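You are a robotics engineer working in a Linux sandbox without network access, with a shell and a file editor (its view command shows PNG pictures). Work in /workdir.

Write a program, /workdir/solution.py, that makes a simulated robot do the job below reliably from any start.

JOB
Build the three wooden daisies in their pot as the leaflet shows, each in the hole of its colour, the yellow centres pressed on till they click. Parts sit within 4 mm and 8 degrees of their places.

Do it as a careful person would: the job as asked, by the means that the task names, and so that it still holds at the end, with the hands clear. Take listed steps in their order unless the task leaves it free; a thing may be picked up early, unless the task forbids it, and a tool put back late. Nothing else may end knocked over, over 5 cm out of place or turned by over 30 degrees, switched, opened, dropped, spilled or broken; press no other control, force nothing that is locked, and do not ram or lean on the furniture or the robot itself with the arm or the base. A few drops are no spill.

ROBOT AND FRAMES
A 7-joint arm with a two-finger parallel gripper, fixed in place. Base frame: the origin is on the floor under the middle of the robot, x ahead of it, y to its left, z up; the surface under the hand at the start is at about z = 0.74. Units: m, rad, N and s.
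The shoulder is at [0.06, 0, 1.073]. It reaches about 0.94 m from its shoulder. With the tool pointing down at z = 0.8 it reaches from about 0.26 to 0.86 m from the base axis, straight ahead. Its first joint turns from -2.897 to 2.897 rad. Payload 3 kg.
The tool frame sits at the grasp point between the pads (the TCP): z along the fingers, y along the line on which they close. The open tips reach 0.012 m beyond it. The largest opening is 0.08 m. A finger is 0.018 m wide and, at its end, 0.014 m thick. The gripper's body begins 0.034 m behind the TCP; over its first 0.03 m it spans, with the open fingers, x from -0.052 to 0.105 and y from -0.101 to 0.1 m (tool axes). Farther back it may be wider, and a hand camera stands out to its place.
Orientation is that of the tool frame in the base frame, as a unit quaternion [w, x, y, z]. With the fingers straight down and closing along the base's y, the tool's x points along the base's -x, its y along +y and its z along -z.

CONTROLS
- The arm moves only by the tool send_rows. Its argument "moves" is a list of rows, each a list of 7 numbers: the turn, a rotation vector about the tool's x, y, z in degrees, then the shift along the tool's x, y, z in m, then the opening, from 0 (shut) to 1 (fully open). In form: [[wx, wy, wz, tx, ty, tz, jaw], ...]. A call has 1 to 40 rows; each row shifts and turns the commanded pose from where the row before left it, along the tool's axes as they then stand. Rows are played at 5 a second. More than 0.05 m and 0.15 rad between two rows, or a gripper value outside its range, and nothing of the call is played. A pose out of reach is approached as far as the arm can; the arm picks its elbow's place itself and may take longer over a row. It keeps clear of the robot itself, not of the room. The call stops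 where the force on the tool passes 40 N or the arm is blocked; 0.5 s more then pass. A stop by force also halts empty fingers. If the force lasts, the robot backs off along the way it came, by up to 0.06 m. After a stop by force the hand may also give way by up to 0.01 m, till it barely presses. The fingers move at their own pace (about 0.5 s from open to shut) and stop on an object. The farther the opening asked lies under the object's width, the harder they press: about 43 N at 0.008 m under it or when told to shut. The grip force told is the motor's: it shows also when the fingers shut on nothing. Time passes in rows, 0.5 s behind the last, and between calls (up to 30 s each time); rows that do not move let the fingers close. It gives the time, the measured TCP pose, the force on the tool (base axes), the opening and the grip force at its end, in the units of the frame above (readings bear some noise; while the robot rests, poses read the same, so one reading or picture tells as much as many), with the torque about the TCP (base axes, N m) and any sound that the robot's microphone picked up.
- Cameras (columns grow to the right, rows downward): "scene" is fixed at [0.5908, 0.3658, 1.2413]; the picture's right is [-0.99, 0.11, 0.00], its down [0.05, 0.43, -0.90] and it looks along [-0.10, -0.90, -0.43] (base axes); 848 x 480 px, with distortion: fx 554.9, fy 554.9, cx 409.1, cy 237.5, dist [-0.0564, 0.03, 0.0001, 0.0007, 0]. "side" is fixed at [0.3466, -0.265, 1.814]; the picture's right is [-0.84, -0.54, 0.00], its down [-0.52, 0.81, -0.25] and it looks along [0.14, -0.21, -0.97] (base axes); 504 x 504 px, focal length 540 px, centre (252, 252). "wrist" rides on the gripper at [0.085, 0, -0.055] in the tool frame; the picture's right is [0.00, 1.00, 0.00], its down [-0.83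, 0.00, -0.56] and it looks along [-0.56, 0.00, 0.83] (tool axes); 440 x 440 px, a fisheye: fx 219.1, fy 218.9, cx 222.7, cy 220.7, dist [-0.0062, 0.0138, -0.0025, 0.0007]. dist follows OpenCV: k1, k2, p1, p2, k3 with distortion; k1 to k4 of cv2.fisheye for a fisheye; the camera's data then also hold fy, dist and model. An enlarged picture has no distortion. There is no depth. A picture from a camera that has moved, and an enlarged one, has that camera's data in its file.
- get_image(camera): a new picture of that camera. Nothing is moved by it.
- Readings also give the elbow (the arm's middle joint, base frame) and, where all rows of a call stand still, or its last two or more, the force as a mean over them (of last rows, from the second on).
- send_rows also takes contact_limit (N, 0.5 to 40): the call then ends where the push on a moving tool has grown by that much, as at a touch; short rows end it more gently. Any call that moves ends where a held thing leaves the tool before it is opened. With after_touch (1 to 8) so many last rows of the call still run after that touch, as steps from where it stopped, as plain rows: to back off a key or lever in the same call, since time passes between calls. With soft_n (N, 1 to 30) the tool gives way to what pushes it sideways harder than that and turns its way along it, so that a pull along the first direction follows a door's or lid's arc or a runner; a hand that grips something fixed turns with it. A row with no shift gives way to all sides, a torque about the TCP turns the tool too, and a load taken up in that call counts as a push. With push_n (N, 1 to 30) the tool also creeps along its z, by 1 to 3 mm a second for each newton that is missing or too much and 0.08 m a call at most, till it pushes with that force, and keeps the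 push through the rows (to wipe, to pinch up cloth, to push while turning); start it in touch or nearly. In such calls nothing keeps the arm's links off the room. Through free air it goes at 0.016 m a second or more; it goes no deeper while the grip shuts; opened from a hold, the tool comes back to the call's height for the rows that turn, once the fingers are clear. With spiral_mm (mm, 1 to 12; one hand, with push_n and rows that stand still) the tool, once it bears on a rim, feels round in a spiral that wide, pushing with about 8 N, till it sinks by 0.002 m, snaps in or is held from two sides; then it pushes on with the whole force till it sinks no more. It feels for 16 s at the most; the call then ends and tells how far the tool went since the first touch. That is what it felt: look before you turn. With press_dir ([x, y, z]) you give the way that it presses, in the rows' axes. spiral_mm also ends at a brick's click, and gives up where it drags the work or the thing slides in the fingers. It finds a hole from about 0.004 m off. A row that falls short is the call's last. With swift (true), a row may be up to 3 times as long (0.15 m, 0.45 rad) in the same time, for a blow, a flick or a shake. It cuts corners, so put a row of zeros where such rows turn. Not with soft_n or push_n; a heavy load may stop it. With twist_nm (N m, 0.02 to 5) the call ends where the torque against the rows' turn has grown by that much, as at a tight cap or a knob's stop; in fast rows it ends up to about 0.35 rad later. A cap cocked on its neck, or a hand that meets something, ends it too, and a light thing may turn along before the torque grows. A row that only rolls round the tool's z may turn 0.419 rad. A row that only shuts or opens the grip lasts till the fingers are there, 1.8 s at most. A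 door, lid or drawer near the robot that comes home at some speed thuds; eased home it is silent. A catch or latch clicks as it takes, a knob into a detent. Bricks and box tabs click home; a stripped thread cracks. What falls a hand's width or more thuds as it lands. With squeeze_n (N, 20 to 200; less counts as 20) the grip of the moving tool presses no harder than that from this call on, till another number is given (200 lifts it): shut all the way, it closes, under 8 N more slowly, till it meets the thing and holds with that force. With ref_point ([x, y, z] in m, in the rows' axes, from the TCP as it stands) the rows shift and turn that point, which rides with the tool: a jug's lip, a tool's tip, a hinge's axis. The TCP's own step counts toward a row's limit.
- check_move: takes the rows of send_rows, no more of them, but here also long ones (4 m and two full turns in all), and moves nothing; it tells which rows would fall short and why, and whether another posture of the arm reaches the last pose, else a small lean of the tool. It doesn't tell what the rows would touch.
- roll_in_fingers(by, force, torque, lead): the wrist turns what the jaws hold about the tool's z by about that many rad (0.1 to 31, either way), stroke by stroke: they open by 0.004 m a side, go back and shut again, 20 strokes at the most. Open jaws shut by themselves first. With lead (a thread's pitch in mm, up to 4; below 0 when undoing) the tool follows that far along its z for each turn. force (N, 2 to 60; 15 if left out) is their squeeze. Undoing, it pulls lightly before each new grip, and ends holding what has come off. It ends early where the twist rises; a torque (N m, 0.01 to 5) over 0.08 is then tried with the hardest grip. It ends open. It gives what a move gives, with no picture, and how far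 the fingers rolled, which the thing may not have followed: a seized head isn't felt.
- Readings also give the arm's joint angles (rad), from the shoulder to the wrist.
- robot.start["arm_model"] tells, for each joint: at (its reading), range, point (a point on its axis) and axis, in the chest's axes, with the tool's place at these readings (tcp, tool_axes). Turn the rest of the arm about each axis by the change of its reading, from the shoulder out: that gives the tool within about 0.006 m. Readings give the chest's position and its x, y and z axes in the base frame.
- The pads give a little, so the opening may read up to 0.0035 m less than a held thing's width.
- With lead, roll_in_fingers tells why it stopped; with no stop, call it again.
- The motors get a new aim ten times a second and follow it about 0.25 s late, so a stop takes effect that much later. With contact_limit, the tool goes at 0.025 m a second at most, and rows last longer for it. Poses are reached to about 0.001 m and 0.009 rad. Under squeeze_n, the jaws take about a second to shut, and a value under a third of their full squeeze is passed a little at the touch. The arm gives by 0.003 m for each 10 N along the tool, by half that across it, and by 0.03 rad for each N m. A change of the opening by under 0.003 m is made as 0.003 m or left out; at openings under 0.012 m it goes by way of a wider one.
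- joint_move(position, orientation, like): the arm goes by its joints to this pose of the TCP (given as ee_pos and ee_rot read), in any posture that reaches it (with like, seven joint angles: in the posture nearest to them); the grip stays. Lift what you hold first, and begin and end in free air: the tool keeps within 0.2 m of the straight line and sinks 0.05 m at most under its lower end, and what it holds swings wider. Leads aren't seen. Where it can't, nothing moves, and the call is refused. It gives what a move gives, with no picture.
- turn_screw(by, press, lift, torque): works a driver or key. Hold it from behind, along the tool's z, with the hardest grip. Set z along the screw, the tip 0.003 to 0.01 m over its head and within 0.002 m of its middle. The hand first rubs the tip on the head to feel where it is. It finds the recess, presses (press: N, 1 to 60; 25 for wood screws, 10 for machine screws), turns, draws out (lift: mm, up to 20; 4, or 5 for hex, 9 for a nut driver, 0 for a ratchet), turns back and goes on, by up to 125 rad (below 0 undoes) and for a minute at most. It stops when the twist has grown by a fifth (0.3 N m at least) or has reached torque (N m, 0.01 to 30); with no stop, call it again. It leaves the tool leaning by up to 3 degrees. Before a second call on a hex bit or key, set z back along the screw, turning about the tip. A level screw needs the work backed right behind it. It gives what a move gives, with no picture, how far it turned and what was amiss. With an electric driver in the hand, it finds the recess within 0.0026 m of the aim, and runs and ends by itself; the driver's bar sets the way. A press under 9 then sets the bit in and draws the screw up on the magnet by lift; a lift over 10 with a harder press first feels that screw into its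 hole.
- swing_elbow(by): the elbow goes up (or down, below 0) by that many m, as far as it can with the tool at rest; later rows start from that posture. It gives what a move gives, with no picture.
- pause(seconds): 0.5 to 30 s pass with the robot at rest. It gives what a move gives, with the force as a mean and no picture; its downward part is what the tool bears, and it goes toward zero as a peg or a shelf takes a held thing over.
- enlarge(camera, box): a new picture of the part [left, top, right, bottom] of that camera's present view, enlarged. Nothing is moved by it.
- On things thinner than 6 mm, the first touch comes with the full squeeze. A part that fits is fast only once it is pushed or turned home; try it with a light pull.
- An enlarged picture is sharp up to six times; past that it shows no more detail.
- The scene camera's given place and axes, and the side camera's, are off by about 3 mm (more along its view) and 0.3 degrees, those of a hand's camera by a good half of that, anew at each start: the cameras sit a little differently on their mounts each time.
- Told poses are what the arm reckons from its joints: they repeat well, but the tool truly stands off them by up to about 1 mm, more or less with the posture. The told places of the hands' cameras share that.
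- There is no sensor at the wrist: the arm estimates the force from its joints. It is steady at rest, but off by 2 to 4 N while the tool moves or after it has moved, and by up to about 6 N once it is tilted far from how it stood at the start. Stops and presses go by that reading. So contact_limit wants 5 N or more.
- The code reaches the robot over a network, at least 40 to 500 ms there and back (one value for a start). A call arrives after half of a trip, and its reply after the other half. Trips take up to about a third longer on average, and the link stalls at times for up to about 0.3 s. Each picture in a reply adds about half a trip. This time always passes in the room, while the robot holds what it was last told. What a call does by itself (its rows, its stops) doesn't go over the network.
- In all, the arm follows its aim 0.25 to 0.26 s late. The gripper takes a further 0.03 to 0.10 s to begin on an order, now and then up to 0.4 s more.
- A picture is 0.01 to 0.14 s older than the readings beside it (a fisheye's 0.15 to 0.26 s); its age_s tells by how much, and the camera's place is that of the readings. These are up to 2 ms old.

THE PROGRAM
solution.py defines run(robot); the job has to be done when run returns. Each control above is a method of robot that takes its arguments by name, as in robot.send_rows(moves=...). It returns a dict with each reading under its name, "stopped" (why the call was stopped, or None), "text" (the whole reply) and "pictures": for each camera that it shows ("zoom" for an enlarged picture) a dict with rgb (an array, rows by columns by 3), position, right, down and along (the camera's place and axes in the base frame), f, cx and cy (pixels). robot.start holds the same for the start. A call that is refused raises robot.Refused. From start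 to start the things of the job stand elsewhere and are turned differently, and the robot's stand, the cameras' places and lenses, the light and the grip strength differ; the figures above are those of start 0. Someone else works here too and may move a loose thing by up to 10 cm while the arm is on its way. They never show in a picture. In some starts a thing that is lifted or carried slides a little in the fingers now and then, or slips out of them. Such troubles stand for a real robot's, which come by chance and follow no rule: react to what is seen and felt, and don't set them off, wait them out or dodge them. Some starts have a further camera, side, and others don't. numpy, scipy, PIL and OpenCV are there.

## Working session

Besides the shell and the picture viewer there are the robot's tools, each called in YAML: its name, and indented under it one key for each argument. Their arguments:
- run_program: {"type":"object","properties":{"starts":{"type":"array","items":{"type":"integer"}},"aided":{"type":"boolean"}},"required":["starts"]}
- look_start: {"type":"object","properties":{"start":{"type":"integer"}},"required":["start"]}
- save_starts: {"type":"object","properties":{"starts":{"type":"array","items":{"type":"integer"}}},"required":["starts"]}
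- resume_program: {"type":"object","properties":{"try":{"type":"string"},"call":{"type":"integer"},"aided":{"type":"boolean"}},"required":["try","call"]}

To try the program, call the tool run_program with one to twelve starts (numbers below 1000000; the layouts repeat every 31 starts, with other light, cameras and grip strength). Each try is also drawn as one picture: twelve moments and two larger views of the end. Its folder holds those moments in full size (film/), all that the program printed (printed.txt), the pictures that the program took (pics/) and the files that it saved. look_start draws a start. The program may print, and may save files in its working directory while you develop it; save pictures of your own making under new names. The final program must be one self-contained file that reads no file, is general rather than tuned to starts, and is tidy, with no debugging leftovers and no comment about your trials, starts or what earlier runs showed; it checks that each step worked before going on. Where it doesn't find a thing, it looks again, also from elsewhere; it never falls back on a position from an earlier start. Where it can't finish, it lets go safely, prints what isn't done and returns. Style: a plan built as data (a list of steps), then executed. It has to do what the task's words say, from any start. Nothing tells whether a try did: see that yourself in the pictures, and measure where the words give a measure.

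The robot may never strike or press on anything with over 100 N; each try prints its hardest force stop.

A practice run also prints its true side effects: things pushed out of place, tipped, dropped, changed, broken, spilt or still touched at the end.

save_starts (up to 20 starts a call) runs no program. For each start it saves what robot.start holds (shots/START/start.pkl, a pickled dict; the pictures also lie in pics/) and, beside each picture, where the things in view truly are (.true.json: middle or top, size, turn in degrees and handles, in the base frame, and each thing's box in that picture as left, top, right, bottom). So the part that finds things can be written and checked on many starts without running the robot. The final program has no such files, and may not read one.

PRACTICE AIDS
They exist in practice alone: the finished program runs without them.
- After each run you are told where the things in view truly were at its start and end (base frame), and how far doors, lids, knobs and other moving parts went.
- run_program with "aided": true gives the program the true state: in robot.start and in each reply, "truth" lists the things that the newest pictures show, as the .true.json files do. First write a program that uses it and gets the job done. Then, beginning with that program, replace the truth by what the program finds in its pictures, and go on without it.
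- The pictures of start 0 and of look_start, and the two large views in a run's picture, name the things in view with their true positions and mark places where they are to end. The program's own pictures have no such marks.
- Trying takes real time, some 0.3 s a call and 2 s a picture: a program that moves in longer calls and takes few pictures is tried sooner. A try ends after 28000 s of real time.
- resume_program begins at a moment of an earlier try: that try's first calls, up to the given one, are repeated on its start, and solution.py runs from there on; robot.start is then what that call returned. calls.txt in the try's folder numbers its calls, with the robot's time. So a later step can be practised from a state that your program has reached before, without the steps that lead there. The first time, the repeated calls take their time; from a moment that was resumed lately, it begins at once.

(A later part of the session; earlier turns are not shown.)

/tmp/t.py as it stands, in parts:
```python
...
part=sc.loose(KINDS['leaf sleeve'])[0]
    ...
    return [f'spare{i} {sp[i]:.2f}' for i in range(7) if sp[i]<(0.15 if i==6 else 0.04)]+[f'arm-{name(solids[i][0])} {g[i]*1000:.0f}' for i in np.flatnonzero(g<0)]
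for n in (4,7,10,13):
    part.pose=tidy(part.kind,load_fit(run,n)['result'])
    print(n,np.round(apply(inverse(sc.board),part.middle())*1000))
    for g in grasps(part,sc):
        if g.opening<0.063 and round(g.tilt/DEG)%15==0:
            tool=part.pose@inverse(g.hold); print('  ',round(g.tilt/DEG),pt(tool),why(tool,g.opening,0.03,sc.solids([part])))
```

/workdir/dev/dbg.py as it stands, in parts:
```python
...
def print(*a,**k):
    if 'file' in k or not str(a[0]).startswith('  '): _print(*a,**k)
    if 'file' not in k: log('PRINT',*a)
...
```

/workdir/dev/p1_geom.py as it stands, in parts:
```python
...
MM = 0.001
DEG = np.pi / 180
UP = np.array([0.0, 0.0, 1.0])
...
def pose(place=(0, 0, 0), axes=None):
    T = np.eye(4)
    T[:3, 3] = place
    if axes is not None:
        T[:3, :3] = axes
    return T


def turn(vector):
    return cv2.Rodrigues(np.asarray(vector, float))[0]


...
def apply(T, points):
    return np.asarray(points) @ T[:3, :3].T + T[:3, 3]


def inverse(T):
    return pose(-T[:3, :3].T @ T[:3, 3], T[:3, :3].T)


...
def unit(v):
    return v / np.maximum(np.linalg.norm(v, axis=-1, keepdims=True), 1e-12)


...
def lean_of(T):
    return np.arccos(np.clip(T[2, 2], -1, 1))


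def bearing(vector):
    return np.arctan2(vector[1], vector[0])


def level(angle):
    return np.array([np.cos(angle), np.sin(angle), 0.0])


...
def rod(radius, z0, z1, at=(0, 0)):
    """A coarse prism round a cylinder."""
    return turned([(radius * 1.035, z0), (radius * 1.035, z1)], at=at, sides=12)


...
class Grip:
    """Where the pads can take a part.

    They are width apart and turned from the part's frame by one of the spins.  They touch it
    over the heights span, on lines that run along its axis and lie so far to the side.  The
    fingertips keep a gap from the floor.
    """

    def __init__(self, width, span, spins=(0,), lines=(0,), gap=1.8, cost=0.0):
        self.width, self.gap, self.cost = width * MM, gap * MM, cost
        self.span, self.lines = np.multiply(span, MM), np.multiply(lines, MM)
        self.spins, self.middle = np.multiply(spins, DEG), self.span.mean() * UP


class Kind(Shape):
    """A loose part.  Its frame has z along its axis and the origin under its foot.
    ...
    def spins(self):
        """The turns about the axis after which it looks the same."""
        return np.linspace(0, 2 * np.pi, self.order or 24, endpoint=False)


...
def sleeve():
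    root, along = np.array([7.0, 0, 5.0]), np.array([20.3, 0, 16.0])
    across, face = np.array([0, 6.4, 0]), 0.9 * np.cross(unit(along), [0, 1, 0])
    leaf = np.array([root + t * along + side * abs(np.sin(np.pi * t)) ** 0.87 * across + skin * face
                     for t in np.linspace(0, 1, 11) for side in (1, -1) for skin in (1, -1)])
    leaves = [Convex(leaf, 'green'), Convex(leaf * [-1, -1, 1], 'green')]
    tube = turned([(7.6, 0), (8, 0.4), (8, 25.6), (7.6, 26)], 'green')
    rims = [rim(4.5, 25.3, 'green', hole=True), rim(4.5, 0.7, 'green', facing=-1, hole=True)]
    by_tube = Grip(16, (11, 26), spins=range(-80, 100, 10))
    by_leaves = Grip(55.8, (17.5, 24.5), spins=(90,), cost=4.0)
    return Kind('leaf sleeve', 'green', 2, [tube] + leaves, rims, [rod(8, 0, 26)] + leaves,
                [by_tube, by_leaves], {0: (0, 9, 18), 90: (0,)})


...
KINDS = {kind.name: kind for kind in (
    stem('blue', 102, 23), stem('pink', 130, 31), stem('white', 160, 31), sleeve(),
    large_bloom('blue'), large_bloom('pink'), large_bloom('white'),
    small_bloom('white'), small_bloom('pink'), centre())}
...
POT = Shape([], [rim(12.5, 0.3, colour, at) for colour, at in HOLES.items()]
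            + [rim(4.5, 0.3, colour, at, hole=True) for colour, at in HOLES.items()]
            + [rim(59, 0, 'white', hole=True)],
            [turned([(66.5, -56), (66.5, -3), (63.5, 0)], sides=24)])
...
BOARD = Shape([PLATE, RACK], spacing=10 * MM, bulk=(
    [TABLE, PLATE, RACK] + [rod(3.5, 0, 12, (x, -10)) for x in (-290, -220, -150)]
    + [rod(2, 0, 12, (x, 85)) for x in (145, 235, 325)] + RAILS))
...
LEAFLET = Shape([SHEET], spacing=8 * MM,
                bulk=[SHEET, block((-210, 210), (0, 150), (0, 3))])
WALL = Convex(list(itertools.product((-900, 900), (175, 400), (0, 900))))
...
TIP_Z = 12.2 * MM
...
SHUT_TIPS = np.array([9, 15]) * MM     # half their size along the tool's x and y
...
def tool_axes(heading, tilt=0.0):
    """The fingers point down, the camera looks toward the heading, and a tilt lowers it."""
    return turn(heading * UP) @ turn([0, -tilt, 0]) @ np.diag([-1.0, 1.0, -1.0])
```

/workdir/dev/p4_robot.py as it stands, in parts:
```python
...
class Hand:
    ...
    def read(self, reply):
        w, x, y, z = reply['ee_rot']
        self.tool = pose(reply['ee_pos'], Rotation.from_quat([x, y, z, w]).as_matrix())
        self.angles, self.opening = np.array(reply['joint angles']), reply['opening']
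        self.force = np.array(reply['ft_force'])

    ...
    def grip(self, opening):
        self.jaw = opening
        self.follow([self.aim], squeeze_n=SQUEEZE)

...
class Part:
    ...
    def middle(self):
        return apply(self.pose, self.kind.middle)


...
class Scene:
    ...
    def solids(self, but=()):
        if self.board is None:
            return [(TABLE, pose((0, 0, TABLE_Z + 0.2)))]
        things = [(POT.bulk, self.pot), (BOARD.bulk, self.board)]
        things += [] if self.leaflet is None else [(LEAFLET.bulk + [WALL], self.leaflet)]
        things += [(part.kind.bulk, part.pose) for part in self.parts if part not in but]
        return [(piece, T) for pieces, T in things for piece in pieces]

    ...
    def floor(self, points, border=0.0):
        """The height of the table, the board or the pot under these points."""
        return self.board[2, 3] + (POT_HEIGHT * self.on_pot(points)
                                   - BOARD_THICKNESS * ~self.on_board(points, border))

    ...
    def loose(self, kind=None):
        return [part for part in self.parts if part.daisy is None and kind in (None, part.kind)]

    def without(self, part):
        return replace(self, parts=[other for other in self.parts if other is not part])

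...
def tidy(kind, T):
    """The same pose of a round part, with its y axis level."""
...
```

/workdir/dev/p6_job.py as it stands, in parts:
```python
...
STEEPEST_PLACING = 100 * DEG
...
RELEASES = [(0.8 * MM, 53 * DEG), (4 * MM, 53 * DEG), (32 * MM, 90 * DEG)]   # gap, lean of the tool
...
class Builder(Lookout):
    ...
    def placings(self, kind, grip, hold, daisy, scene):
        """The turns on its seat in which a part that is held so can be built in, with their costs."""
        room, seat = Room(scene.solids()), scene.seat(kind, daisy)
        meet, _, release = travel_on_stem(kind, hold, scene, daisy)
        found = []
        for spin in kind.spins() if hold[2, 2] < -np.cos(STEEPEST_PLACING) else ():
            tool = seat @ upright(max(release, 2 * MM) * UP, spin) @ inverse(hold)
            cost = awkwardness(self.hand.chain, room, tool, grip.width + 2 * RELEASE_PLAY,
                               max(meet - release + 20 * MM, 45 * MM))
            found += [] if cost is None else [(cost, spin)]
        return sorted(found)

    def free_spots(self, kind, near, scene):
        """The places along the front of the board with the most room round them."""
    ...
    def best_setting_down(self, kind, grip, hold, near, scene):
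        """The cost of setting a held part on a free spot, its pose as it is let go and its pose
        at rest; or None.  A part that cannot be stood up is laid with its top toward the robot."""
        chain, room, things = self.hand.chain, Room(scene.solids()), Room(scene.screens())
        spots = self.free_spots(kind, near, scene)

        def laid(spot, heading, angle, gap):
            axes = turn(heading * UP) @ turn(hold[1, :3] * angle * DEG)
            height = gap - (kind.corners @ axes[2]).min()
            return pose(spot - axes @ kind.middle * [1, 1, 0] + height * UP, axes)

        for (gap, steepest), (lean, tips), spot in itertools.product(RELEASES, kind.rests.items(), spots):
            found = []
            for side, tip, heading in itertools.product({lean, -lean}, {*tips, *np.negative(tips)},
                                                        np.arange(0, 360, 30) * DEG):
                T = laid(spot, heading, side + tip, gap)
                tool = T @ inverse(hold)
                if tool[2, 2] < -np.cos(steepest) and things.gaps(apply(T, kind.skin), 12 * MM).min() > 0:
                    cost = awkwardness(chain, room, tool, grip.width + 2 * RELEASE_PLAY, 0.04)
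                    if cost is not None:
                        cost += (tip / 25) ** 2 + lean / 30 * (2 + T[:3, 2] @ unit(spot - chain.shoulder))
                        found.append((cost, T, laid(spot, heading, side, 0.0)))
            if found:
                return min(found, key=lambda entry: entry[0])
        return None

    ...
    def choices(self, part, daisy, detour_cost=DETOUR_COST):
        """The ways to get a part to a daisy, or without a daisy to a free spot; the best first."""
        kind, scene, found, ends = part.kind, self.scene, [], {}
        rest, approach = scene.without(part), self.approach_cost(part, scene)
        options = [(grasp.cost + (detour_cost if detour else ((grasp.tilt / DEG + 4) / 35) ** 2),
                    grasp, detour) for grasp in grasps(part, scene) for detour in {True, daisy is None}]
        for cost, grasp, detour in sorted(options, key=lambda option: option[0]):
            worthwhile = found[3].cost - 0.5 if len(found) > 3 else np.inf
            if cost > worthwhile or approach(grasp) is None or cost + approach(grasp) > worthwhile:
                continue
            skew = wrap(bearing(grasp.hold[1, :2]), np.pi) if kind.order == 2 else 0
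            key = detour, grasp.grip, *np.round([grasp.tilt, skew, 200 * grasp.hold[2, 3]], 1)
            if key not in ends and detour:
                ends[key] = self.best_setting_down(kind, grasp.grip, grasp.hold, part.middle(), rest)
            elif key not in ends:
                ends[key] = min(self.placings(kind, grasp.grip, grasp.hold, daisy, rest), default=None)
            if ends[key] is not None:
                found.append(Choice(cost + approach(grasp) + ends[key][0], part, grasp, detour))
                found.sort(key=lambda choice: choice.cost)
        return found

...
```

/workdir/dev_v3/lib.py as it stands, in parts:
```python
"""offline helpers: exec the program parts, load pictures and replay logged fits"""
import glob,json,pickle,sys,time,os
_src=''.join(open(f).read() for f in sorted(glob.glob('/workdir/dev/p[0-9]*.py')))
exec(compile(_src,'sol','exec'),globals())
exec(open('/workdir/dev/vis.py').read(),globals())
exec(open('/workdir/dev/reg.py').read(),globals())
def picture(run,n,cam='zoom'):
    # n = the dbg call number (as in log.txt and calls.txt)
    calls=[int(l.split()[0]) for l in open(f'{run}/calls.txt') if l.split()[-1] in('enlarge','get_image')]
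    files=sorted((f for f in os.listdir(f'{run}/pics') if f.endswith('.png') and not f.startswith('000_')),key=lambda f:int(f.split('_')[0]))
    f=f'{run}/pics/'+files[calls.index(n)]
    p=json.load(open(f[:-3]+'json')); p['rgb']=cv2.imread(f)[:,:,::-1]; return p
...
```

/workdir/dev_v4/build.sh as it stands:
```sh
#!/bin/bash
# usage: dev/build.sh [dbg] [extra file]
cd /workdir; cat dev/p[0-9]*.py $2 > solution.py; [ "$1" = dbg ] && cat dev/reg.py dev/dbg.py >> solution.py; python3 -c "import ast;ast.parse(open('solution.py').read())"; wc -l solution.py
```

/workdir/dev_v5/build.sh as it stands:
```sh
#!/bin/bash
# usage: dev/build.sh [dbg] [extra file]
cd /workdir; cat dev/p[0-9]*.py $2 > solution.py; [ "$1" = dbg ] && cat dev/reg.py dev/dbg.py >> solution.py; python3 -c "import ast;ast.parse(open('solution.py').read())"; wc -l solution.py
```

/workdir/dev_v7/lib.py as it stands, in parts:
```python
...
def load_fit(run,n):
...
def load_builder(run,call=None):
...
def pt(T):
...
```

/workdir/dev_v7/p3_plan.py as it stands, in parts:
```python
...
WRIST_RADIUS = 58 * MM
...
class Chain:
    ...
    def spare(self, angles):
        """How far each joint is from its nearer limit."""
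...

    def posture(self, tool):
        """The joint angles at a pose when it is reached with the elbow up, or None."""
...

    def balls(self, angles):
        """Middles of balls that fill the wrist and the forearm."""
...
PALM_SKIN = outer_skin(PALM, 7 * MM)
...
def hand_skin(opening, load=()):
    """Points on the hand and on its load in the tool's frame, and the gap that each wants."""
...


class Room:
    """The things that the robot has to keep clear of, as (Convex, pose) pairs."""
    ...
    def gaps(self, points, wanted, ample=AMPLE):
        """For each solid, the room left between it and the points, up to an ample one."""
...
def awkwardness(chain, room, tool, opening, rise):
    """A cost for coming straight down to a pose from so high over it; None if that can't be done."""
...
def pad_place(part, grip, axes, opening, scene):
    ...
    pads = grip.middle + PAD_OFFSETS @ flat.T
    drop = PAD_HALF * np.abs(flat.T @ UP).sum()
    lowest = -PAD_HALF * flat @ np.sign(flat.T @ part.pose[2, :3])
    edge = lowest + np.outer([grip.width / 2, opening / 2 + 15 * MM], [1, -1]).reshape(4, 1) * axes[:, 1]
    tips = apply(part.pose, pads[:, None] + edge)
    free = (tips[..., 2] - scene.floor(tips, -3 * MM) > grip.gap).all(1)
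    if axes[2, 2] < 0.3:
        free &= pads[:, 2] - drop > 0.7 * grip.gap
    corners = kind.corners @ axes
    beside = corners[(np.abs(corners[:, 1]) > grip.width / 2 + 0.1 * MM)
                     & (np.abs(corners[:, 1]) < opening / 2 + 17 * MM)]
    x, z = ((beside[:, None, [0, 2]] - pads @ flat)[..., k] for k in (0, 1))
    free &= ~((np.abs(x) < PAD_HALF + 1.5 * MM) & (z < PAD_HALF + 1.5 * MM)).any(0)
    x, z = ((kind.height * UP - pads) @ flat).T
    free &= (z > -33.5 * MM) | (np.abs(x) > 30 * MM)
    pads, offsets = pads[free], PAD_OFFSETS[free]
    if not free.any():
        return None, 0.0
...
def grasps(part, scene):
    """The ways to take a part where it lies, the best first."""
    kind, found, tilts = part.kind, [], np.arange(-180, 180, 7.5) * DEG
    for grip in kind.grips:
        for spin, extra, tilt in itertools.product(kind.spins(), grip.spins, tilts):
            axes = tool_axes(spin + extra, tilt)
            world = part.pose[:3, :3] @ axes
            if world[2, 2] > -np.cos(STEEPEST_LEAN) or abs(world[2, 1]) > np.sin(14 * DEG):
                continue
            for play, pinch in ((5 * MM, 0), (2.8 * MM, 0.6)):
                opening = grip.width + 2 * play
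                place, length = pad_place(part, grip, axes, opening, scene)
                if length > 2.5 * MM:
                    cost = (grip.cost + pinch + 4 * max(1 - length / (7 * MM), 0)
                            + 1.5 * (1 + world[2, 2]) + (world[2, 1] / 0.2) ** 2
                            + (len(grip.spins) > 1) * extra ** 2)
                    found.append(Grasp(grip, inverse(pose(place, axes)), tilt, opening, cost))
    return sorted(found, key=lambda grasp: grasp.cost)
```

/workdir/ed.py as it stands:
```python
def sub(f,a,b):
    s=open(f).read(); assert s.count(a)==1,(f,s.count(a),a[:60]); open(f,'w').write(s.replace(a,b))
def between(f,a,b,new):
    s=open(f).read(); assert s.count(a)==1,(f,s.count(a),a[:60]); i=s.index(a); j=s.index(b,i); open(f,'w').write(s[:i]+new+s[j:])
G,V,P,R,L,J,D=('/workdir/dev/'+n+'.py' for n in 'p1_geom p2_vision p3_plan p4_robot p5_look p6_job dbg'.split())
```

```bash
cd /workdir && python3 - <<'E'
s=open('/tmp/t.py').read()
s=s.replace("for n in (4,7,10,13):","for n in ((711.2,96,50.3),(646.7,78.4,87.2),(599.6,69.2,107.5),(546.3,10.8,129.6)):").replace("part.pose=tidy(part.kind,load_fit(run,n)['result'])","part.pose=pose((n[0]/1e3,n[1]/1e3,0.7565),turn(n[2]*DEG*UP)@turn([0,np.pi/2,0])@turn(UP*np.pi/2))")
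open('/tmp/t.py','w').write(s)
E
grep -n "PRINT\|fit#4 " runs/032_start103/log.txt | head -3; python3 /tmp/t.py
```

```text
25:[   82 c17]   fit#4 refit leaf sleeve n=1 score 0.53 [711.2  96.  756.5] lean 90.1 spin 50.3 moved [0.04 0.09 0.24] [-0.49 -0.03  0.2 ] err [-0.78 -0.32 -0.52] (true yaw -130.0 tilt 90)
114:[  404 c91] PRINT mount the leaf sleeve of the white daisy: no grasp of the leaf sleeve will do
145:[  469 c123] PRINT mount the leaf sleeve of the white daisy: the arm stopped on its way: stopped in row 24: the held thing left the tool; the commanded pose is now the measured one
(711.2, 96, 50.3) [-137.   20.    8.]
   -90 [724.6 112.2 762.4] head -130 tilt 0 roll 0 ['spare6 -0.20']
   90 [724.6 112.2 762.4] head 50 tilt 0 roll -0 []
   -105 [723.3 110.6 764.1] head -130 tilt -15 roll 0 ['spare6 -0.45', 'arm-pink stem -5']
   -75 [725.9 113.7 764.1] head -130 tilt 15 roll 0 ['spare6 -0.08']
   75 [725.9 113.7 764.1] head 50 tilt -15 roll -0 []
   105 [723.3 110.6 764.1] head 50 tilt 15 roll -0 ['palm-pot -17', 'palm-pink stem -2', 'palm-leaf sleeve -3']
   -60 [727.1 115.1 765.1] head -130 tilt 30 roll 0 ['palm-board2 -15']
   60 [727.1 115.1 765.1] head 50 tilt -30 roll -0 ['palm-board2 -0']
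   -120 [722.2 109.2 765.1] head -130 tilt -30 roll 0 ['palm-pot -3', 'palm-pink stem -2', 'palm-pink stem -5']
   120 [722.2 109.2 765.1] head 50 tilt 30 roll -0 ['palm-pot -25', 'palm-pink stem -2', 'palm-pink stem -5']
   -45 [727.3 115.4 764.9] head -130 tilt 45 roll 0 ['palm-board0 -10', 'palm-board1 -7', 'palm-board2 -15']
   45 [727.3 115.4 764.9] head 50 tilt -45 roll -0 ['palm-board2 -5']
   -135 [721.9 108.9 764.9] head -130 tilt -45 roll 0 ['palm-pot -14', 'palm-pink stem -5', 'palm-white stem -7', 'palm-leaf sleeve -9', 'palm-leaf sleeve -4']
   135 [721.9 108.9 764.9] head 50 tilt 45 roll -0 ['palm-pot -15', 'palm-board0 -10', 'palm-board1 -7', 'palm-pink stem -6', 'palm-white stem -7', 'palm-leaf sleeve -9', 'palm-leaf sleeve -4']
(646.7, 78.4, 87.2) [-122.  -52.    8.]
   -90 [647.7  99.4 762.4] head -93 tilt -0 roll 0 []
   90 [647.7  99.4 762.4] head 87 tilt -0 roll -0 ['palm-pink stem -4', 'palm-leaf sleeve -8', 'palm-leaf sleeve -4', 'fing-large blue bloom -0']
   -105 [647.6  97.3 764.1] head -93 tilt -15 roll 0 ['palm-pot -4']
   -75 [647.8 101.4 764.1] head -93 tilt 15 roll 0 ['fing-large blue bloom -0']
   75 [647.8 101.4 764.1] head 87 tilt -15 roll -0 ['fing-large blue bloom -0']
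   105 [647.6  97.3 764.1] head 87 tilt 15 roll -0 ['palm-pot -21', 'palm-pink stem -4', 'palm-leaf sleeve -6', 'palm-leaf sleeve -2', 'fing-large blue bloom -0']
   -60 [647.9 103.2 765.1] head -93 tilt 30 roll 0 ['fing-large blue bloom -0']
   60 [647.9 103.2 765.1] head 87 tilt -30 roll -0 ['fing-large blue bloom -0']
   -120 [647.5  95.5 765.1] head -93 tilt -30 roll 0 ['palm-pot -17', 'palm-pink stem -6', 'palm-leaf sleeve -7', 'palm-leaf sleeve -1', 'fing-large blue bloom -0']
   120 [647.5  95.5 765.1] head 87 tilt 30 roll -0 ['palm-pot -31', 'palm-pink stem -7', 'palm-leaf sleeve -4', 'palm-leaf sleeve -4', 'fing-large blue bloom -0']
   -45 [647.9 103.5 764.9] head -93 tilt 45 roll 0 ['palm-board0 -10', 'palm-board1 -7', 'fing-large blue bloom -1']
   45 [647.9 103.5 764.9] head 87 tilt -45 roll -0 ['fing-large blue bloom -1']
   -135 [647.5  95.2 764.9] head -93 tilt -45 roll 0 ['palm-pot -26', 'palm-blue stem -3', 'palm-pink stem -6', 'palm-pink stem -3', 'palm-leaf sleeve -10', 'palm-leaf sleeve -4', 'palm-leaf sleeve -2', 'fing-large blue bloom -0']
   135 [647.5  95.2 764.9] head 87 tilt 45 roll -0 ['palm-pot -28', 'palm-board0 -10', 'palm-board1 -7', 'palm-blue stem -3', 'palm-pink stem -4', 'palm-pink stem -3', 'palm-leaf sleeve -8', 'palm-leaf sleeve -4', 'palm-leaf sleeve -3', 'fing-large blue bloom -0']
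(599.6, 69.2, 107.5) [-113. -103.    8.]
   -90 [593.3  89.2 762.4] head -72 tilt 0 roll 0 ['fing-large blue bloom -3']
   90 [593.3  89.2 762.4] head 108 tilt 0 roll -0 ['fing-large blue bloom -3']
   -105 [593.9  87.3 764.1] head -72 tilt -15 roll 0 ['fing-large blue bloom -3']
   -75 [592.7  91.2 764.1] head -72 tilt 15 roll 0 ['fing-large blue bloom -4']
   75 [592.7  91.2 764.1] head 108 tilt -15 roll -0 ['fing-large blue bloom -3']
   105 [593.9  87.3 764.1] head 108 tilt 15 roll -0 ['palm-pot -21', 'fing-large blue bloom -3']
   -60 [592.1  92.9 765.1] head -72 tilt 30 roll 0 ['fing-large blue bloom -4']
   60 [592.1  92.9 765.1] head 108 tilt -30 roll -0 ['fing-large blue bloom -3']
   -120 [594.4  85.6 765.1] head -72 tilt -30 roll 0 ['palm-pot -6', 'palm-pink stem -5', 'palm-pink stem -5', 'fing-large blue bloom -4']
   120 [594.4  85.6 765.1] head 108 tilt 30 roll -0 ['palm-pot -29', 'palm-pink stem -3', 'palm-pink stem -5', 'fing-large blue bloom -4']
   -45 [592.   93.2 764.9] head -72 tilt 45 roll 0 ['palm-board0 -10', 'palm-board1 -7', 'fing-large blue bloom -3']
   45 [592.   93.2 764.9] head 108 tilt -45 roll -0 ['fing-large blue bloom -4']
   -135 [594.5  85.2 764.9] head -72 tilt -45 roll 0 ['palm-pot -18', 'palm-blue stem -5', 'palm-pink stem -5', 'palm-pink stem -5', 'palm-leaf sleeve -9', 'palm-leaf sleeve -4', 'fing-large blue bloom -2']
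   135 [594.5  85.2 764.9] head 108 tilt 45 roll -0 ['palm-pot -20', 'palm-board0 -10', 'palm-board1 -7', 'palm-blue stem -5', 'palm-pink stem -3', 'palm-pink stem -4', 'palm-leaf sleeve -7', 'palm-leaf sleeve -3', 'fing-large blue bloom -2']
(546.3, 10.8, 129.6) [ -52. -161.    8.]
   -90 [532.9  27.  762.4] head -50 tilt 0 roll 0 []
   90 [532.9  27.  762.4] head 130 tilt -0 roll -0 []
   -105 [534.2  25.4 764.1] head -50 tilt -15 roll 0 []
   -75 [531.6  28.6 764.1] head -50 tilt 15 roll 0 []
   75 [531.6  28.6 764.1] head 130 tilt -15 roll -0 []
   105 [534.2  25.4 764.1] head 130 tilt 15 roll -0 ['palm-pot -3']
   -60 [530.5  29.9 765.1] head -50 tilt 30 roll 0 ['spare6 -0.05']
   60 [530.5  29.9 765.1] head 130 tilt -30 roll -0 []
   -120 [535.4  24.  765.1] head -50 tilt -30 roll 0 ['palm-pink stem -2']
   120 [535.4  24.  765.1] head 130 tilt 30 roll -0 ['palm-pot -5', 'palm-pink stem -3']
   -45 [530.3  30.2 764.9] head -50 tilt 45 roll 0 ['palm-board0 -10']
   45 [530.3  30.2 764.9] head 130 tilt -45 roll -0 []
   -135 [535.6  23.8 764.9] head -50 tilt -45 roll 0 ['palm-pot -3', 'palm-blue stem -4', 'palm-pink stem -7', 'palm-leaf sleeve -11', 'palm-leaf sleeve -0']
   135 [535.6  23.8 764.9] head 130 tilt 45 roll -0 ['palm-pot -3', 'palm-board0 -10', 'palm-board1 -7', 'palm-blue stem -4', 'palm-pink stem -7', 'palm-leaf sleeve -9']
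```

```bash
cd /workdir && sed -i 's/turn(n\[2\]\*DEG\*UP)/turn((n[2]-90)*DEG*UP)/; s/round(g.tilt\/DEG)%15==0/round(g.tilt\/DEG)%30==0/' /tmp/t.py && python3 /tmp/t.py
```

```text
(711.2, 96, 50.3) [-119.   22.    8.]
   -90 [727.4  82.6 762.4] head 140 tilt -0 roll 0 ['palm-pot -10', 'palm-pink stem -6', 'palm-pink stem -3', 'palm-leaf sleeve -10', 'palm-leaf sleeve -4', 'palm-leaf sleeve -3', 'fing-pot -3']
   90 [727.4  82.6 762.4] head -40 tilt 0 roll -0 ['palm-pot -10', 'palm-pink stem -6', 'palm-leaf sleeve -10', 'palm-leaf sleeve -4', 'palm-leaf sleeve -4', 'fing-pot -3']
   -60 [730.3  80.1 765.1] head 140 tilt 30 roll 0 ['palm-pot -23', 'palm-pink stem -2', 'palm-white stem -7', 'palm-leaf sleeve -5', 'palm-leaf sleeve -4', 'fing-pot -8']
   60 [730.3  80.1 765.1] head -40 tilt -30 roll -0 ['palm-pot -23', 'palm-pink stem -2', 'palm-white stem -7', 'palm-leaf sleeve -5', 'palm-leaf sleeve -4', 'fing-pot -8']
   -120 [724.4  85.  765.1] head 140 tilt -30 roll 0 ['palm-pot -11', 'palm-pink stem -6', 'palm-leaf sleeve -8', 'palm-leaf sleeve -4']
   120 [724.4  85.  765.1] head -40 tilt 30 roll -0 ['palm-pot -11', 'palm-pink stem -6', 'palm-leaf sleeve -6', 'palm-leaf sleeve -3']
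(646.7, 78.4, 87.2) [-109.  -39.    8.]
   -90 [667.7  77.4 762.4] head 177 tilt 0 roll 0 ['palm-pot -10', 'palm-pink stem -6', 'palm-pink stem -3', 'palm-leaf sleeve -3', 'palm-leaf sleeve -3', 'fing-pot -17']
   90 [667.7  77.4 762.4] head -3 tilt -0 roll -0 ['palm-pot -10', 'palm-pink stem -6', 'palm-pink stem -5', 'palm-leaf sleeve -2', 'palm-leaf sleeve -3', 'fing-pot -17']
   -60 [669.   77.3 764.8] head 177 tilt 30 roll 0 ['palm-pot -23', 'palm-pink stem -1', 'palm-white stem -6', 'palm-leaf sleeve -5', 'palm-leaf sleeve -4', 'fing-pot -18']
   60 [669.   77.3 764.8] head -3 tilt -30 roll -0 ['palm-pot -23', 'palm-pink stem -3', 'palm-white stem -7', 'palm-leaf sleeve -5', 'palm-leaf sleeve -4', 'fing-pot -18']
   -120 [663.8  77.6 765.1] head 177 tilt -30 roll 0 ['palm-pot -17', 'palm-pink stem -5', 'palm-leaf sleeve -9', 'palm-leaf sleeve -0', 'fing-pot -12']
   120 [663.8  77.6 765.1] head -3 tilt 30 roll -0 ['palm-pot -18', 'palm-large blue bloom -6', 'palm-pink stem -5', 'palm-leaf sleeve -8', 'fing-pot -12']
(599.6, 69.2, 107.5) [-104.  -87.    8.]
   -90 [619.6  75.5 762.4] head -163 tilt -0 roll 0 ['palm-pot -10', 'palm-pink stem -7', 'palm-pink stem -4', 'palm-leaf sleeve -8', 'palm-leaf sleeve -2', 'fing-pot -4', 'fing-large blue bloom -3']
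   90 [619.6  75.5 762.4] head 18 tilt 0 roll -0 ['palm-pot -10', 'palm-pink stem -7', 'palm-pink stem -2', 'palm-leaf sleeve -8', 'palm-leaf sleeve -2', 'fing-pot -4', 'fing-large blue bloom -3']
   -60 [623.3  76.7 765.1] head -163 tilt 30 roll 0 ['palm-pot -23', 'palm-pink stem -6', 'palm-leaf sleeve -7', 'palm-leaf sleeve -0', 'palm-leaf sleeve -4', 'fing-pot -6', 'fing-large blue bloom -4']
   60 [623.3  76.7 765.1] head 17 tilt -30 roll -0 ['palm-pot -23', 'palm-pink stem -5', 'palm-leaf sleeve -7', 'palm-leaf sleeve -0', 'palm-leaf sleeve -4', 'fing-pot -6', 'fing-large blue bloom -4']
   -120 [616.   74.4 765.1] head -162 tilt -30 roll 0 ['palm-pot -14', 'fing-large blue bloom -4']
   120 [616.   74.4 765.1] head 18 tilt 30 roll -0 ['palm-pot -14', 'fing-large blue bloom -4']
(546.3, 10.8, 129.6) [ -50. -143.    8.]
   -90 [562.5  24.2 762.4] head -140 tilt -0 roll 0 ['palm-pot -10']
   90 [562.5  24.2 762.4] head 40 tilt 0 roll -0 ['palm-pot -10']
   -60 [565.4  26.6 765.1] head -140 tilt 30 roll 0 ['palm-pot -23', 'palm-pink stem -7', 'palm-pink stem -4', 'palm-leaf sleeve -9', 'palm-leaf sleeve -4', 'fing-pot -3']
   60 [565.4  26.6 765.1] head 40 tilt -30 roll -0 ['palm-pot -23', 'palm-pink stem -7', 'palm-pink stem -2', 'palm-leaf sleeve -9', 'palm-leaf sleeve -0', 'palm-leaf sleeve -3', 'fing-pot -3']
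   -120 [559.5  21.7 765.1] head -140 tilt -30 roll 0 ['palm-pot -2']
   120 [559.5  21.7 765.1] head 40 tilt 30 roll -0 ['palm-pot -2']
```

```bash
cd /workdir && python3 - <<'E'
from ed import *
sub(G,"""    over the heights span, on lines that run along its axis and lie so far to the side.  The
    fingertips keep a gap from the floor.
    \"\"\"

    def __init__(self, width, span, spins=(0,), lines=(0,), gap=1.8, cost=0.0):
        self.width, self.gap, self.cost = width * MM, gap * MM, cost
""","""    over the heights span, on lines that run along its axis and lie so far to the side.  The
    fingertips keep a gap from the floor.  Endwise, they close along the axis, which does only
    for laying the part down elsewhere.
    \"\"\"

    def __init__(self, width, span, spins=(0,), lines=(0,), gap=1.8, cost=0.0, endwise=False):
        self.width, self.gap, self.cost, self.endwise = width * MM, gap * MM, cost, endwise
""")
sub(G,"""    return Kind('leaf sleeve', 'green', 2, [tube] + leaves, rims, [rod(8, 0, 26)] + leaves,
                [by_tube, by_leaves],""","""    by_ends = Grip(26, (0, 26), cost=4.0, endwise=True)
    return Kind('leaf sleeve', 'green', 2, [tube] + leaves, rims, [rod(8, 0, 26)] + leaves,
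                [by_tube, by_leaves, by_ends],""")
sub(P,"""    corners = kind.corners @ axes
""","""    corners = kind.corners @ axes - [0, grip.middle @ axes[:, 1], 0]
""")
sub(P,"""            axes = tool_axes(spin + extra, tilt)
""","""            axes = (turn(tilt * UP) @ turn([spin + np.pi / 2, 0, 0]) if grip.endwise
                    else tool_axes(spin + extra, tilt))
""")
sub(J,"""        spots = self.free_spots(kind, near, scene)

        def laid(spot, heading, angle, gap):
            axes = turn(heading * UP) @ turn(hold[1, :3] * angle * DEG)
""","""        spots, across = self.free_spots(kind, near, scene), level(0) if grip.endwise else hold[1, :3]

        def laid(spot, heading, angle, gap):
            axes = turn(heading * UP) @ turn(across * angle * DEG)
""")
sub(J,"""        options = [(grasp.cost + (detour_cost if detour else ((grasp.tilt / DEG + 4) / 35) ** 2),
                    grasp, detour) for grasp in grasps(part, scene) for detour in {True, daisy is None}]
""","""        options = [(grasp.cost + (detour_cost if detour else ((grasp.tilt / DEG + 4) / 35) ** 2), grasp, detour)
                   for grasp in grasps(part, scene) for detour in {True, daisy is None or grasp.grip.endwise}]
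""")
sub(J,"for spin in kind.spins() if hold[2, 2] < -np.cos(STEEPEST_PLACING) else ():","for spin in kind.spins() if hold[2, 2] < -np.cos(STEEPEST_PLACING) and not grip.endwise else ():")
sub(J,"""        options = [(grasp.cost + (detour_cost if detour else ((grasp.tilt / DEG + 4) / 35) ** 2), grasp, detour)
                   for grasp in grasps(part, scene) for detour in {True, daisy is None or grasp.grip.endwise}]
""","""        options = [(grasp.cost + (detour_cost if detour else ((grasp.tilt / DEG + 4) / 35) ** 2),
                    grasp, detour) for grasp in grasps(part, scene) for detour in {True, daisy is None}]
""")
E
cat > /tmp/t.py <<'E'
exec(open('dev/lib.py').read())
run='runs/032_start103'
b=load_builder(run,0); sc=b.scene; ch=b.hand.chain
part=sc.loose(KINDS['leaf sleeve'])[0]
def show(c): return [(round(float(x.cost),1),round(x.grasp.grip.width*1000),round(x.grasp.tilt/DEG),int(x.detour)) for x in c[:3]]
def lie(x,y,h): return pose((x/1e3,y/1e3,0.7565),turn(h*DEG*UP)@turn([0,np.pi/2,0])@turn(UP*np.pi/2))
for n in ((774,48.3,39.2),(711.2,96,50.3),(646.7,78.4,87.2),(599.6,69.2,107.5),(546.3,10.8,129.6),(797.3,-40.3,146.4),(819.5,-53.7,88)):
    part.pose=lie(n[0],n[1],n[2]-90); t=time.time(); c=b.choices(part,'white')
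    print(n,show(c),round(time.time()-t,1),c and pt(part.pose@inverse(c[0].grasp.hold)))
for h in range(0,360,30):
    part.pose=lie(575,-170,h); c=b.choices(part,'white',6); c2=b.choices(part,'white',30)
    e=c and c[0].detour and b.best_setting_down(part.kind,c[0].grasp.grip,c[0].grasp.hold,part.middle(),sc.without(part))
    print(h,show(c),e and round(lean_of(e[2])/DEG),'|',show(c2)[:1])
E
python3 /tmp/t.py
```

```text
(774, 48.3, 39.2) [(15.7, 26, 158, 1), (16.3, 26, 158, 1)] 0.9 [784.9  40.4 764.7] head 39 tilt -23 roll 0
(711.2, 96, 50.3) [(15.2, 26, 165, 1), (15.3, 26, 158, 1), (15.8, 26, 165, 1)] 1.0 [722.5  89.3 764.1] head 50 tilt -15 roll 0
(646.7, 78.4, 87.2) [(15.4, 26, 150, 1), (15.6, 26, 142, 1), (15.7, 26, 135, 1)] 1.1 [659.9  81.6 765.1] head 87 tilt -30 roll 0
(599.6, 69.2, 107.5) [(15.3, 26, -7, 1), (15.6, 26, -15, 1), (15.7, 26, 158, 1)] 1.6 [611.7  74.  763.3] head -72 tilt 8 roll 0
(546.3, 10.8, 129.6) [(15.1, 26, 0, 1), (15.5, 26, 7, 1), (15.6, 26, -7, 1)] 1.9 [556.3  19.1 762.4] head -50 tilt 0 roll 0
(797.3, -40.3, 146.4) [] 0.7 []
(819.5, -53.7, 88) [] 0.7 []
0 [(15.1, 26, 0, 1), (15.1, 26, 7, 1), (15.2, 26, -180, 1)] 90 | [(39.1, 26, 0, 1)]
30 [(15.4, 26, 15, 1), (15.5, 26, 22, 1), (15.5, 56, 90, 1)] 90 | [(39.4, 26, 15, 1)]
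60 [(15.3, 56, -98, 1), (15.3, 56, -105, 1), (15.5, 56, 98, 1)] 90 | [(39.3, 56, -98, 1)]
90 [(14.9, 26, 0, 1), (15.0, 26, 7, 1), (15.2, 56, -90, 1)] 90 | [(38.9, 26, 0, 1)]
120 [(14.9, 26, 0, 1), (15.0, 26, 7, 1), (15.3, 26, -7, 1)] 90 | [(38.9, 26, 0, 1)]
150 [(14.9, 26, 0, 1), (15.0, 26, 7, 1), (15.1, 26, -7, 1)] 90 | [(16.1, 56, -60, 0)]
180 [(15.0, 26, 0, 1), (15.0, 56, -90, 1), (15.0, 56, -98, 1)] 90 | [(15.1, 56, -60, 0)]
210 [(10.0, 56, -60, 0), (10.1, 56, -52, 0), (10.2, 56, 45, 0)] False | [(10.0, 56, -60, 0)]
240 [(7.7, 56, 45, 0), (7.8, 56, -52, 0), (8.2, 56, -60, 0)] False | [(7.7, 56, 45, 0)]
270 [(7.5, 56, 45, 0), (8.0, 56, 52, 0), (8.1, 56, 45, 0)] False | [(7.5, 56, 45, 0)]
300 [(7.5, 56, 45, 0), (7.9, 56, 52, 0), (8.1, 56, 45, 0)] False | [(7.5, 56, 45, 0)]
330 [(9.6, 56, 52, 0), (10.0, 56, -60, 0), (10.1, 56, 60, 0)] False | [(9.6, 56, 52, 0)]
```

```bash
cd /workdir && python3 - <<'E'
from ed import *
sub(J,"""        at rest; or None.  A part that cannot be stood up is laid with its top toward the robot.\"\"\"""","""        at rest; or None.  A part that cannot be stood up is laid so that the hand can lean over its top.\"\"\"""")
sub(J,"""        for (gap, steepest), (lean, tips), spot in itertools.product(RELEASES""","""        def taking_anew(T):
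            place, top = apply(T, kind.middle) + 8 * MM * UP, bearing(T[:3, 2])
            costs = [awkwardness(chain, room, pose(place, axes), 0.04, 0.03)
                     for axes in (tool_axes(top, -45 * DEG), tool_axes(top + np.pi, 30 * DEG))]
            return 5 + 2 * T[:3, 2] @ unit(place - chain.shoulder) + min(cost or 8 for cost in costs)

        for (gap, steepest), (lean, tips), spot in itertools.product(RELEASES""")
sub(J,"""                        cost += (tip / 25) ** 2 + lean / 30 * (2 + T[:3, 2] @ unit(spot - chain.shoulder))
                        found.append((cost, T, laid(spot, heading, side, 0.0)))
""","""                        at_rest = laid(spot, heading, side, 0.0)
                        found.append((cost + (tip / 25) ** 2 + (lean and taking_anew(at_rest)), T, at_rest))
""")
E
cat > /tmp/t.py <<'E'
exec(open('dev/lib.py').read())
def show(c): return [(round(float(x.cost),1),round(x.grasp.grip.width*1000),round(x.grasp.tilt/DEG),int(x.detour)) for x in c[:2]]
def lie(kind,p,h,z): return pose((p[0],p[1],0.749+z),turn(h*DEG*UP)@turn([0,np.pi/2,0])@turn(UP*np.pi/2))
for run,call in (('runs/030_start103',240),('runs/029_start111',250),('runs/029_start110',250)):
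  b=load_builder(run,call); sc=b.scene
  for name,z,daisy in (('leaf sleeve',0.008,'white'),('yellow centre',0.009,None),('white stem',0.004,'white')):
    kind=KINDS[name]; base=list(sc.parts)
    if name=='leaf sleeve': sc.parts=[p for p in sc.parts if not(p.daisy=='white' and not p.kind.is_stem)]
    if kind.is_stem: sc.parts=[p for p in sc.parts if p.daisy!='white' and not (p.daisy and not p.kind.is_stem)]
    part=Part(kind,None); sc.parts.append(part)
    for x,y,h in ((-0.13,0.03,40),(0.13,0.04,100),(0.25,-0.1,20)):
        part.pose=tidy(kind,lie(kind,apply(sc.board,(x,y,0)),h,z)); out=[]
        for k in range(3):
            t=time.time(); c=b.choices(part,daisy,6*(k+1)); out.append((show(c)[:1],round(time.time()-t,1)))
            if not c or not c[0].detour: break
            e=b.best_setting_down(kind,c[0].grasp.grip,c[0].grasp.hold,part.middle(),sc.without(part)); part.pose=tidy(kind,e[2]); out.append(round(lean_of(e[2])/DEG))
            if not daisy and lean_of(e[2])<0.1: break
        print(run[-3:],name,(x,y,h),*out)
    sc.parts=base
E
python3 /tmp/t.py
```

```text
103 leaf sleeve (-0.13, 0.03, 40) ([(10.4, 56, 60, 0)], 2.2)
103 leaf sleeve (0.13, 0.04, 100) ([(18.5, 56, -112, 1)], 1.5) 90 ([(7.6, 56, 45, 0)], 0.6)
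103 leaf sleeve (0.25, -0.1, 20) ([(9.1, 56, 60, 0)], 0.7)
103 yellow centre (-0.13, 0.03, 40) ([(10.9, 18, 60, 1)], 1.3) 0
103 yellow centre (0.13, 0.04, 100) ([(14.2, 18, -112, 1)], 1.4) 90 ([(14.8, 18, -75, 1)], 1.9) 0
103 yellow centre (0.25, -0.1, 20) ([(10.2, 18, 60, 1)], 2.9) 0
103 white stem (-0.13, 0.03, 40) ([(23.6, 8, 82, 1)], 1.9) 90 ([(7.1, 8, -82, 0)], 1.2)
103 white stem (0.13, 0.04, 100) ([(23.0, 8, -112, 1)], 2.7) 90 ([(7.1, 8, -82, 0)], 1.2)
103 white stem (0.25, -0.1, 20) ([(5.4, 8, 60, 0)], 0.9)
111 leaf sleeve (-0.13, 0.03, 40) ([], 0.6)
111 leaf sleeve (0.13, 0.04, 100) ([(17.7, 26, 150, 1)], 1.3) 90 ([(7.6, 56, 45, 0)], 0.6)
111 leaf sleeve (0.25, -0.1, 20) ([(9.5, 56, 52, 0)], 0.6)
111 yellow centre (-0.13, 0.03, 40) ([], 0.2)
111 yellow centre (0.13, 0.04, 100) ([(15.0, 18, -112, 1)], 0.8) 90 ([(14.8, 18, -75, 1)], 2.2) 0
111 yellow centre (0.25, -0.1, 20) ([], 0.2)
111 white stem (-0.13, 0.03, 40) ([(5.7, 8, 52, 0)], 1.4)
111 white stem (0.13, 0.04, 100) ([(23.4, 8, -105, 1)], 3.0) 90 ([(7.6, 8, -82, 0)], 1.7)
111 white stem (0.25, -0.1, 20) ([(9.7, 8, -75, 0)], 1.5)
110 leaf sleeve (-0.13, 0.03, 40) ([(9.2, 56, -68, 0)], 0.5)
110 leaf sleeve (0.13, 0.04, 100) ([(18.4, 56, -112, 1)], 1.6) 90 ([(7.7, 56, 45, 0)], 0.6)
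110 leaf sleeve (0.25, -0.1, 20) ([(8.6, 56, 60, 0)], 0.6)
110 yellow centre (-0.13, 0.03, 40) ([(9.3, 18, -75, 1)], 1.3) 0
110 yellow centre (0.13, 0.04, 100) ([(14.4, 18, -112, 1)], 1.3) 90 ([(15.3, 18, -75, 1)], 1.9) 0
110 yellow centre (0.25, -0.1, 20) ([(10.0, 18, 60, 1)], 2.4) 0
110 white stem (-0.13, 0.03, 40) ([(23.2, 8, 82, 1)], 2.0) 90 ([(6.4, 8, -82, 0)], 1.1)
110 white stem (0.13, 0.04, 100) ([(23.4, 8, -98, 1)], 2.8) 90 ([(7.7, 8, -90, 0)], 1.0)
110 white stem (0.25, -0.1, 20) ([(5.0, 8, 45, 0)], 0.8)
```

```bash
cd /workdir && cat > /tmp/why.py <<'E'
def name(piece):
    for k,kind in KINDS.items():
        if piece in kind.bulk: return k
    return 'pot' if piece in POT.bulk else 'leaflet' if piece in LEAFLET.bulk else 'wall' if piece is WALL else 'board%d'%BOARD.bulk.index(piece)
def why(ch,tool,opening,rise,solids):
    room=Room(solids); pts,w=hand_skin(opening); out=[]
    for h in np.linspace(0,rise,int(rise/0.015)+2):
        for lab,sl in (('palm',slice(0,len(PALM_SKIN))),('fing',slice(len(PALM_SKIN),None))):
            g=room.gaps(apply(tool,pts[sl])+h*UP,w[sl])
            out+=[f'{lab}-{name(solids[i][0])} {g[i]*1000:.0f}' for i in np.flatnonzero(g<0)]
        if out: return out
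    low=ch.posture(tool)
    if low is None: return ['ik']
    sp=ch.spare(low); g=room.gaps(ch.balls(low),WRIST_RADIUS+0.012,0.024)
    return [f'spare{i} {sp[i]:.2f}' for i in range(7) if sp[i]<(0.15 if i==6 else 0.04)]+[f'arm-{name(solids[i][0])} {g[i]*1000:.0f}' for i in np.flatnonzero(g<0)]
E
cat > /tmp/t.py <<'E'
exec(open('dev/lib.py').read()); exec(open('/tmp/why.py').read())
b=load_builder('runs/032_start103',0); sc=b.scene; ch=b.hand.chain
part=sc.loose(KINDS['leaf sleeve'])[0]; solids=sc.solids([part]); room=Room(solids)
print('leaflet',apply(inverse(sc.board),sc.leaflet[:3,3]),'pot',sc.pot[:3,3],ch.limits[6])
opts=[(h,t,r) for h in range(0,360,15) for t in range(-45,46,15) for r in (-18,0,18)]
for y in (0.14,0.12,0.10,0.08,0.06):
    row=''
    for x in np.arange(-0.1,0.101,0.02):
        p=apply(sc.board,(x,y,0.004)); n=0
        for h,t,r in opts:
            axes=tool_axes(h*DEG,t*DEG)@turn([r*DEG,0,0]); tips=p+np.abs(axes[2,:2])@SHUT_TIPS*UP
            n+=awkwardness(ch,room,pose(tips-TIP_Z*axes[:,2],axes),0.0,0.0) is not None
        row+=f'{n:4d}'
    print(y,row)
p=apply(sc.board,(0,0.10,0.004))
for h in range(0,360,15):
  o=[]
  for t in (-15,0,15):
    axes=tool_axes(h*DEG,t*DEG); tips=p+np.abs(axes[2,:2])@SHUT_TIPS*UP
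    o.append(','.join(why(ch,pose(tips-TIP_Z*axes[:,2],axes),0,0,solids))[:50] or 'OK')
  print(h,' | '.join(o))
E
python3 /tmp/t.py
```

```text
leaflet [-0.0088  0.1889 -0.009 ] pot [ 0.6802 -0.0295  0.8044] [-3.6477  2.0769]
0.14   28  17   9   6   5   3   1   0   3   6  13
0.12   30  22  13  11   9   6   2   5  10  18  31
0.1   52  32  23  11   7   2   3   8  19  27  36
0.08   58  47  27  15  10   4   5  12  18  34  39
0.06   71  48  37  21   4   0   0  11  19  25  54
0 palm-white stem -6 | palm-white stem -6 | palm-pot -19,palm-white stem -6
15 arm-white stem -19 | arm-pink stem -9,arm-white stem -8,arm-white stem  | palm-pot -19,palm-white stem -5
30 arm-white stem -18 | arm-pink stem -9,arm-white stem -8,arm-white stem  | palm-pot -19,palm-white stem -5,palm-white stem -4
45 arm-white stem -1,arm-white stem -18 | palm-pot -7 | palm-pot -13,palm-white stem -6
60 palm-pot -5 | palm-pot -9 | palm-pot -13,palm-white stem -7
75 palm-pot -11 | palm-pot -9,palm-white stem -5 | palm-pot -13,palm-white stem -7
90 palm-pot -13,palm-white stem -6 | palm-pot -9,palm-white stem -6 | palm-pot -13,palm-white stem -6
105 palm-pot -13,palm-white stem -7 | palm-pot -9,palm-white stem -6 | palm-pot -11
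120 palm-pot -13,palm-white stem -7 | palm-pot -9 | palm-pot -5
135 palm-pot -13,palm-white stem -6 | palm-pot -4 | arm-white stem -0,arm-white stem -25
150 palm-pot -13,palm-white stem -5,palm-white stem -5 | palm-pot -0 | arm-white stem -22
165 palm-pot -15,palm-white stem -6 | palm-pot -1 | palm-leaflet -1
180 palm-pot -12,palm-white stem -6 | arm-pink stem -9,arm-white stem -8,arm-white stem  | palm-leaflet -1
195 palm-pot -15,palm-white stem -4 | palm-pot -2 | palm-leaflet -0
210 palm-pot -12,palm-white stem -5,palm-white stem -5 | palm-pot -0 | spare6 0.01,arm-white stem -18
225 palm-pot -13,palm-white stem -4 | palm-pot -5 | spare6 -0.34,arm-white stem -1,arm-white stem -18
240 palm-pot -13,palm-white stem -7 | palm-pot -9 | palm-pot -5
255 palm-pot -13,palm-white stem -7 | palm-pot -9,palm-white stem -5 | palm-pot -11
270 palm-pot -13,palm-white stem -6 | palm-pot -9,palm-white stem -4 | palm-pot -13,palm-white stem -6
285 palm-pot -11 | palm-pot -9,palm-white stem -6 | palm-pot -13,palm-white stem -6
300 palm-pot -5 | palm-pot -9 | palm-pot -13,palm-white stem -6
315 arm-white stem -0,arm-white stem -25 | palm-pot -5 | palm-pot -13,palm-white stem -6
330 arm-white stem -22 | arm-pink stem -9,arm-white stem -8,arm-white stem  | palm-pot -19,palm-white stem -4,palm-white stem -6
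345 palm-white stem -1 | palm-white stem -1 | palm-pot -19,palm-white stem -7
```

```bash
cd /workdir && sed -i "s/^DROP=.*/DROP={'stem':0.1,'sleeve':0.55,'bloom':0.1,'centre':0.15}; MISSPIN=0.35; SALT=6; UPTO=99/" dev/sab.py && dev/build.sh dbg dev/sab.py
```

```text
2415 solution.py
```

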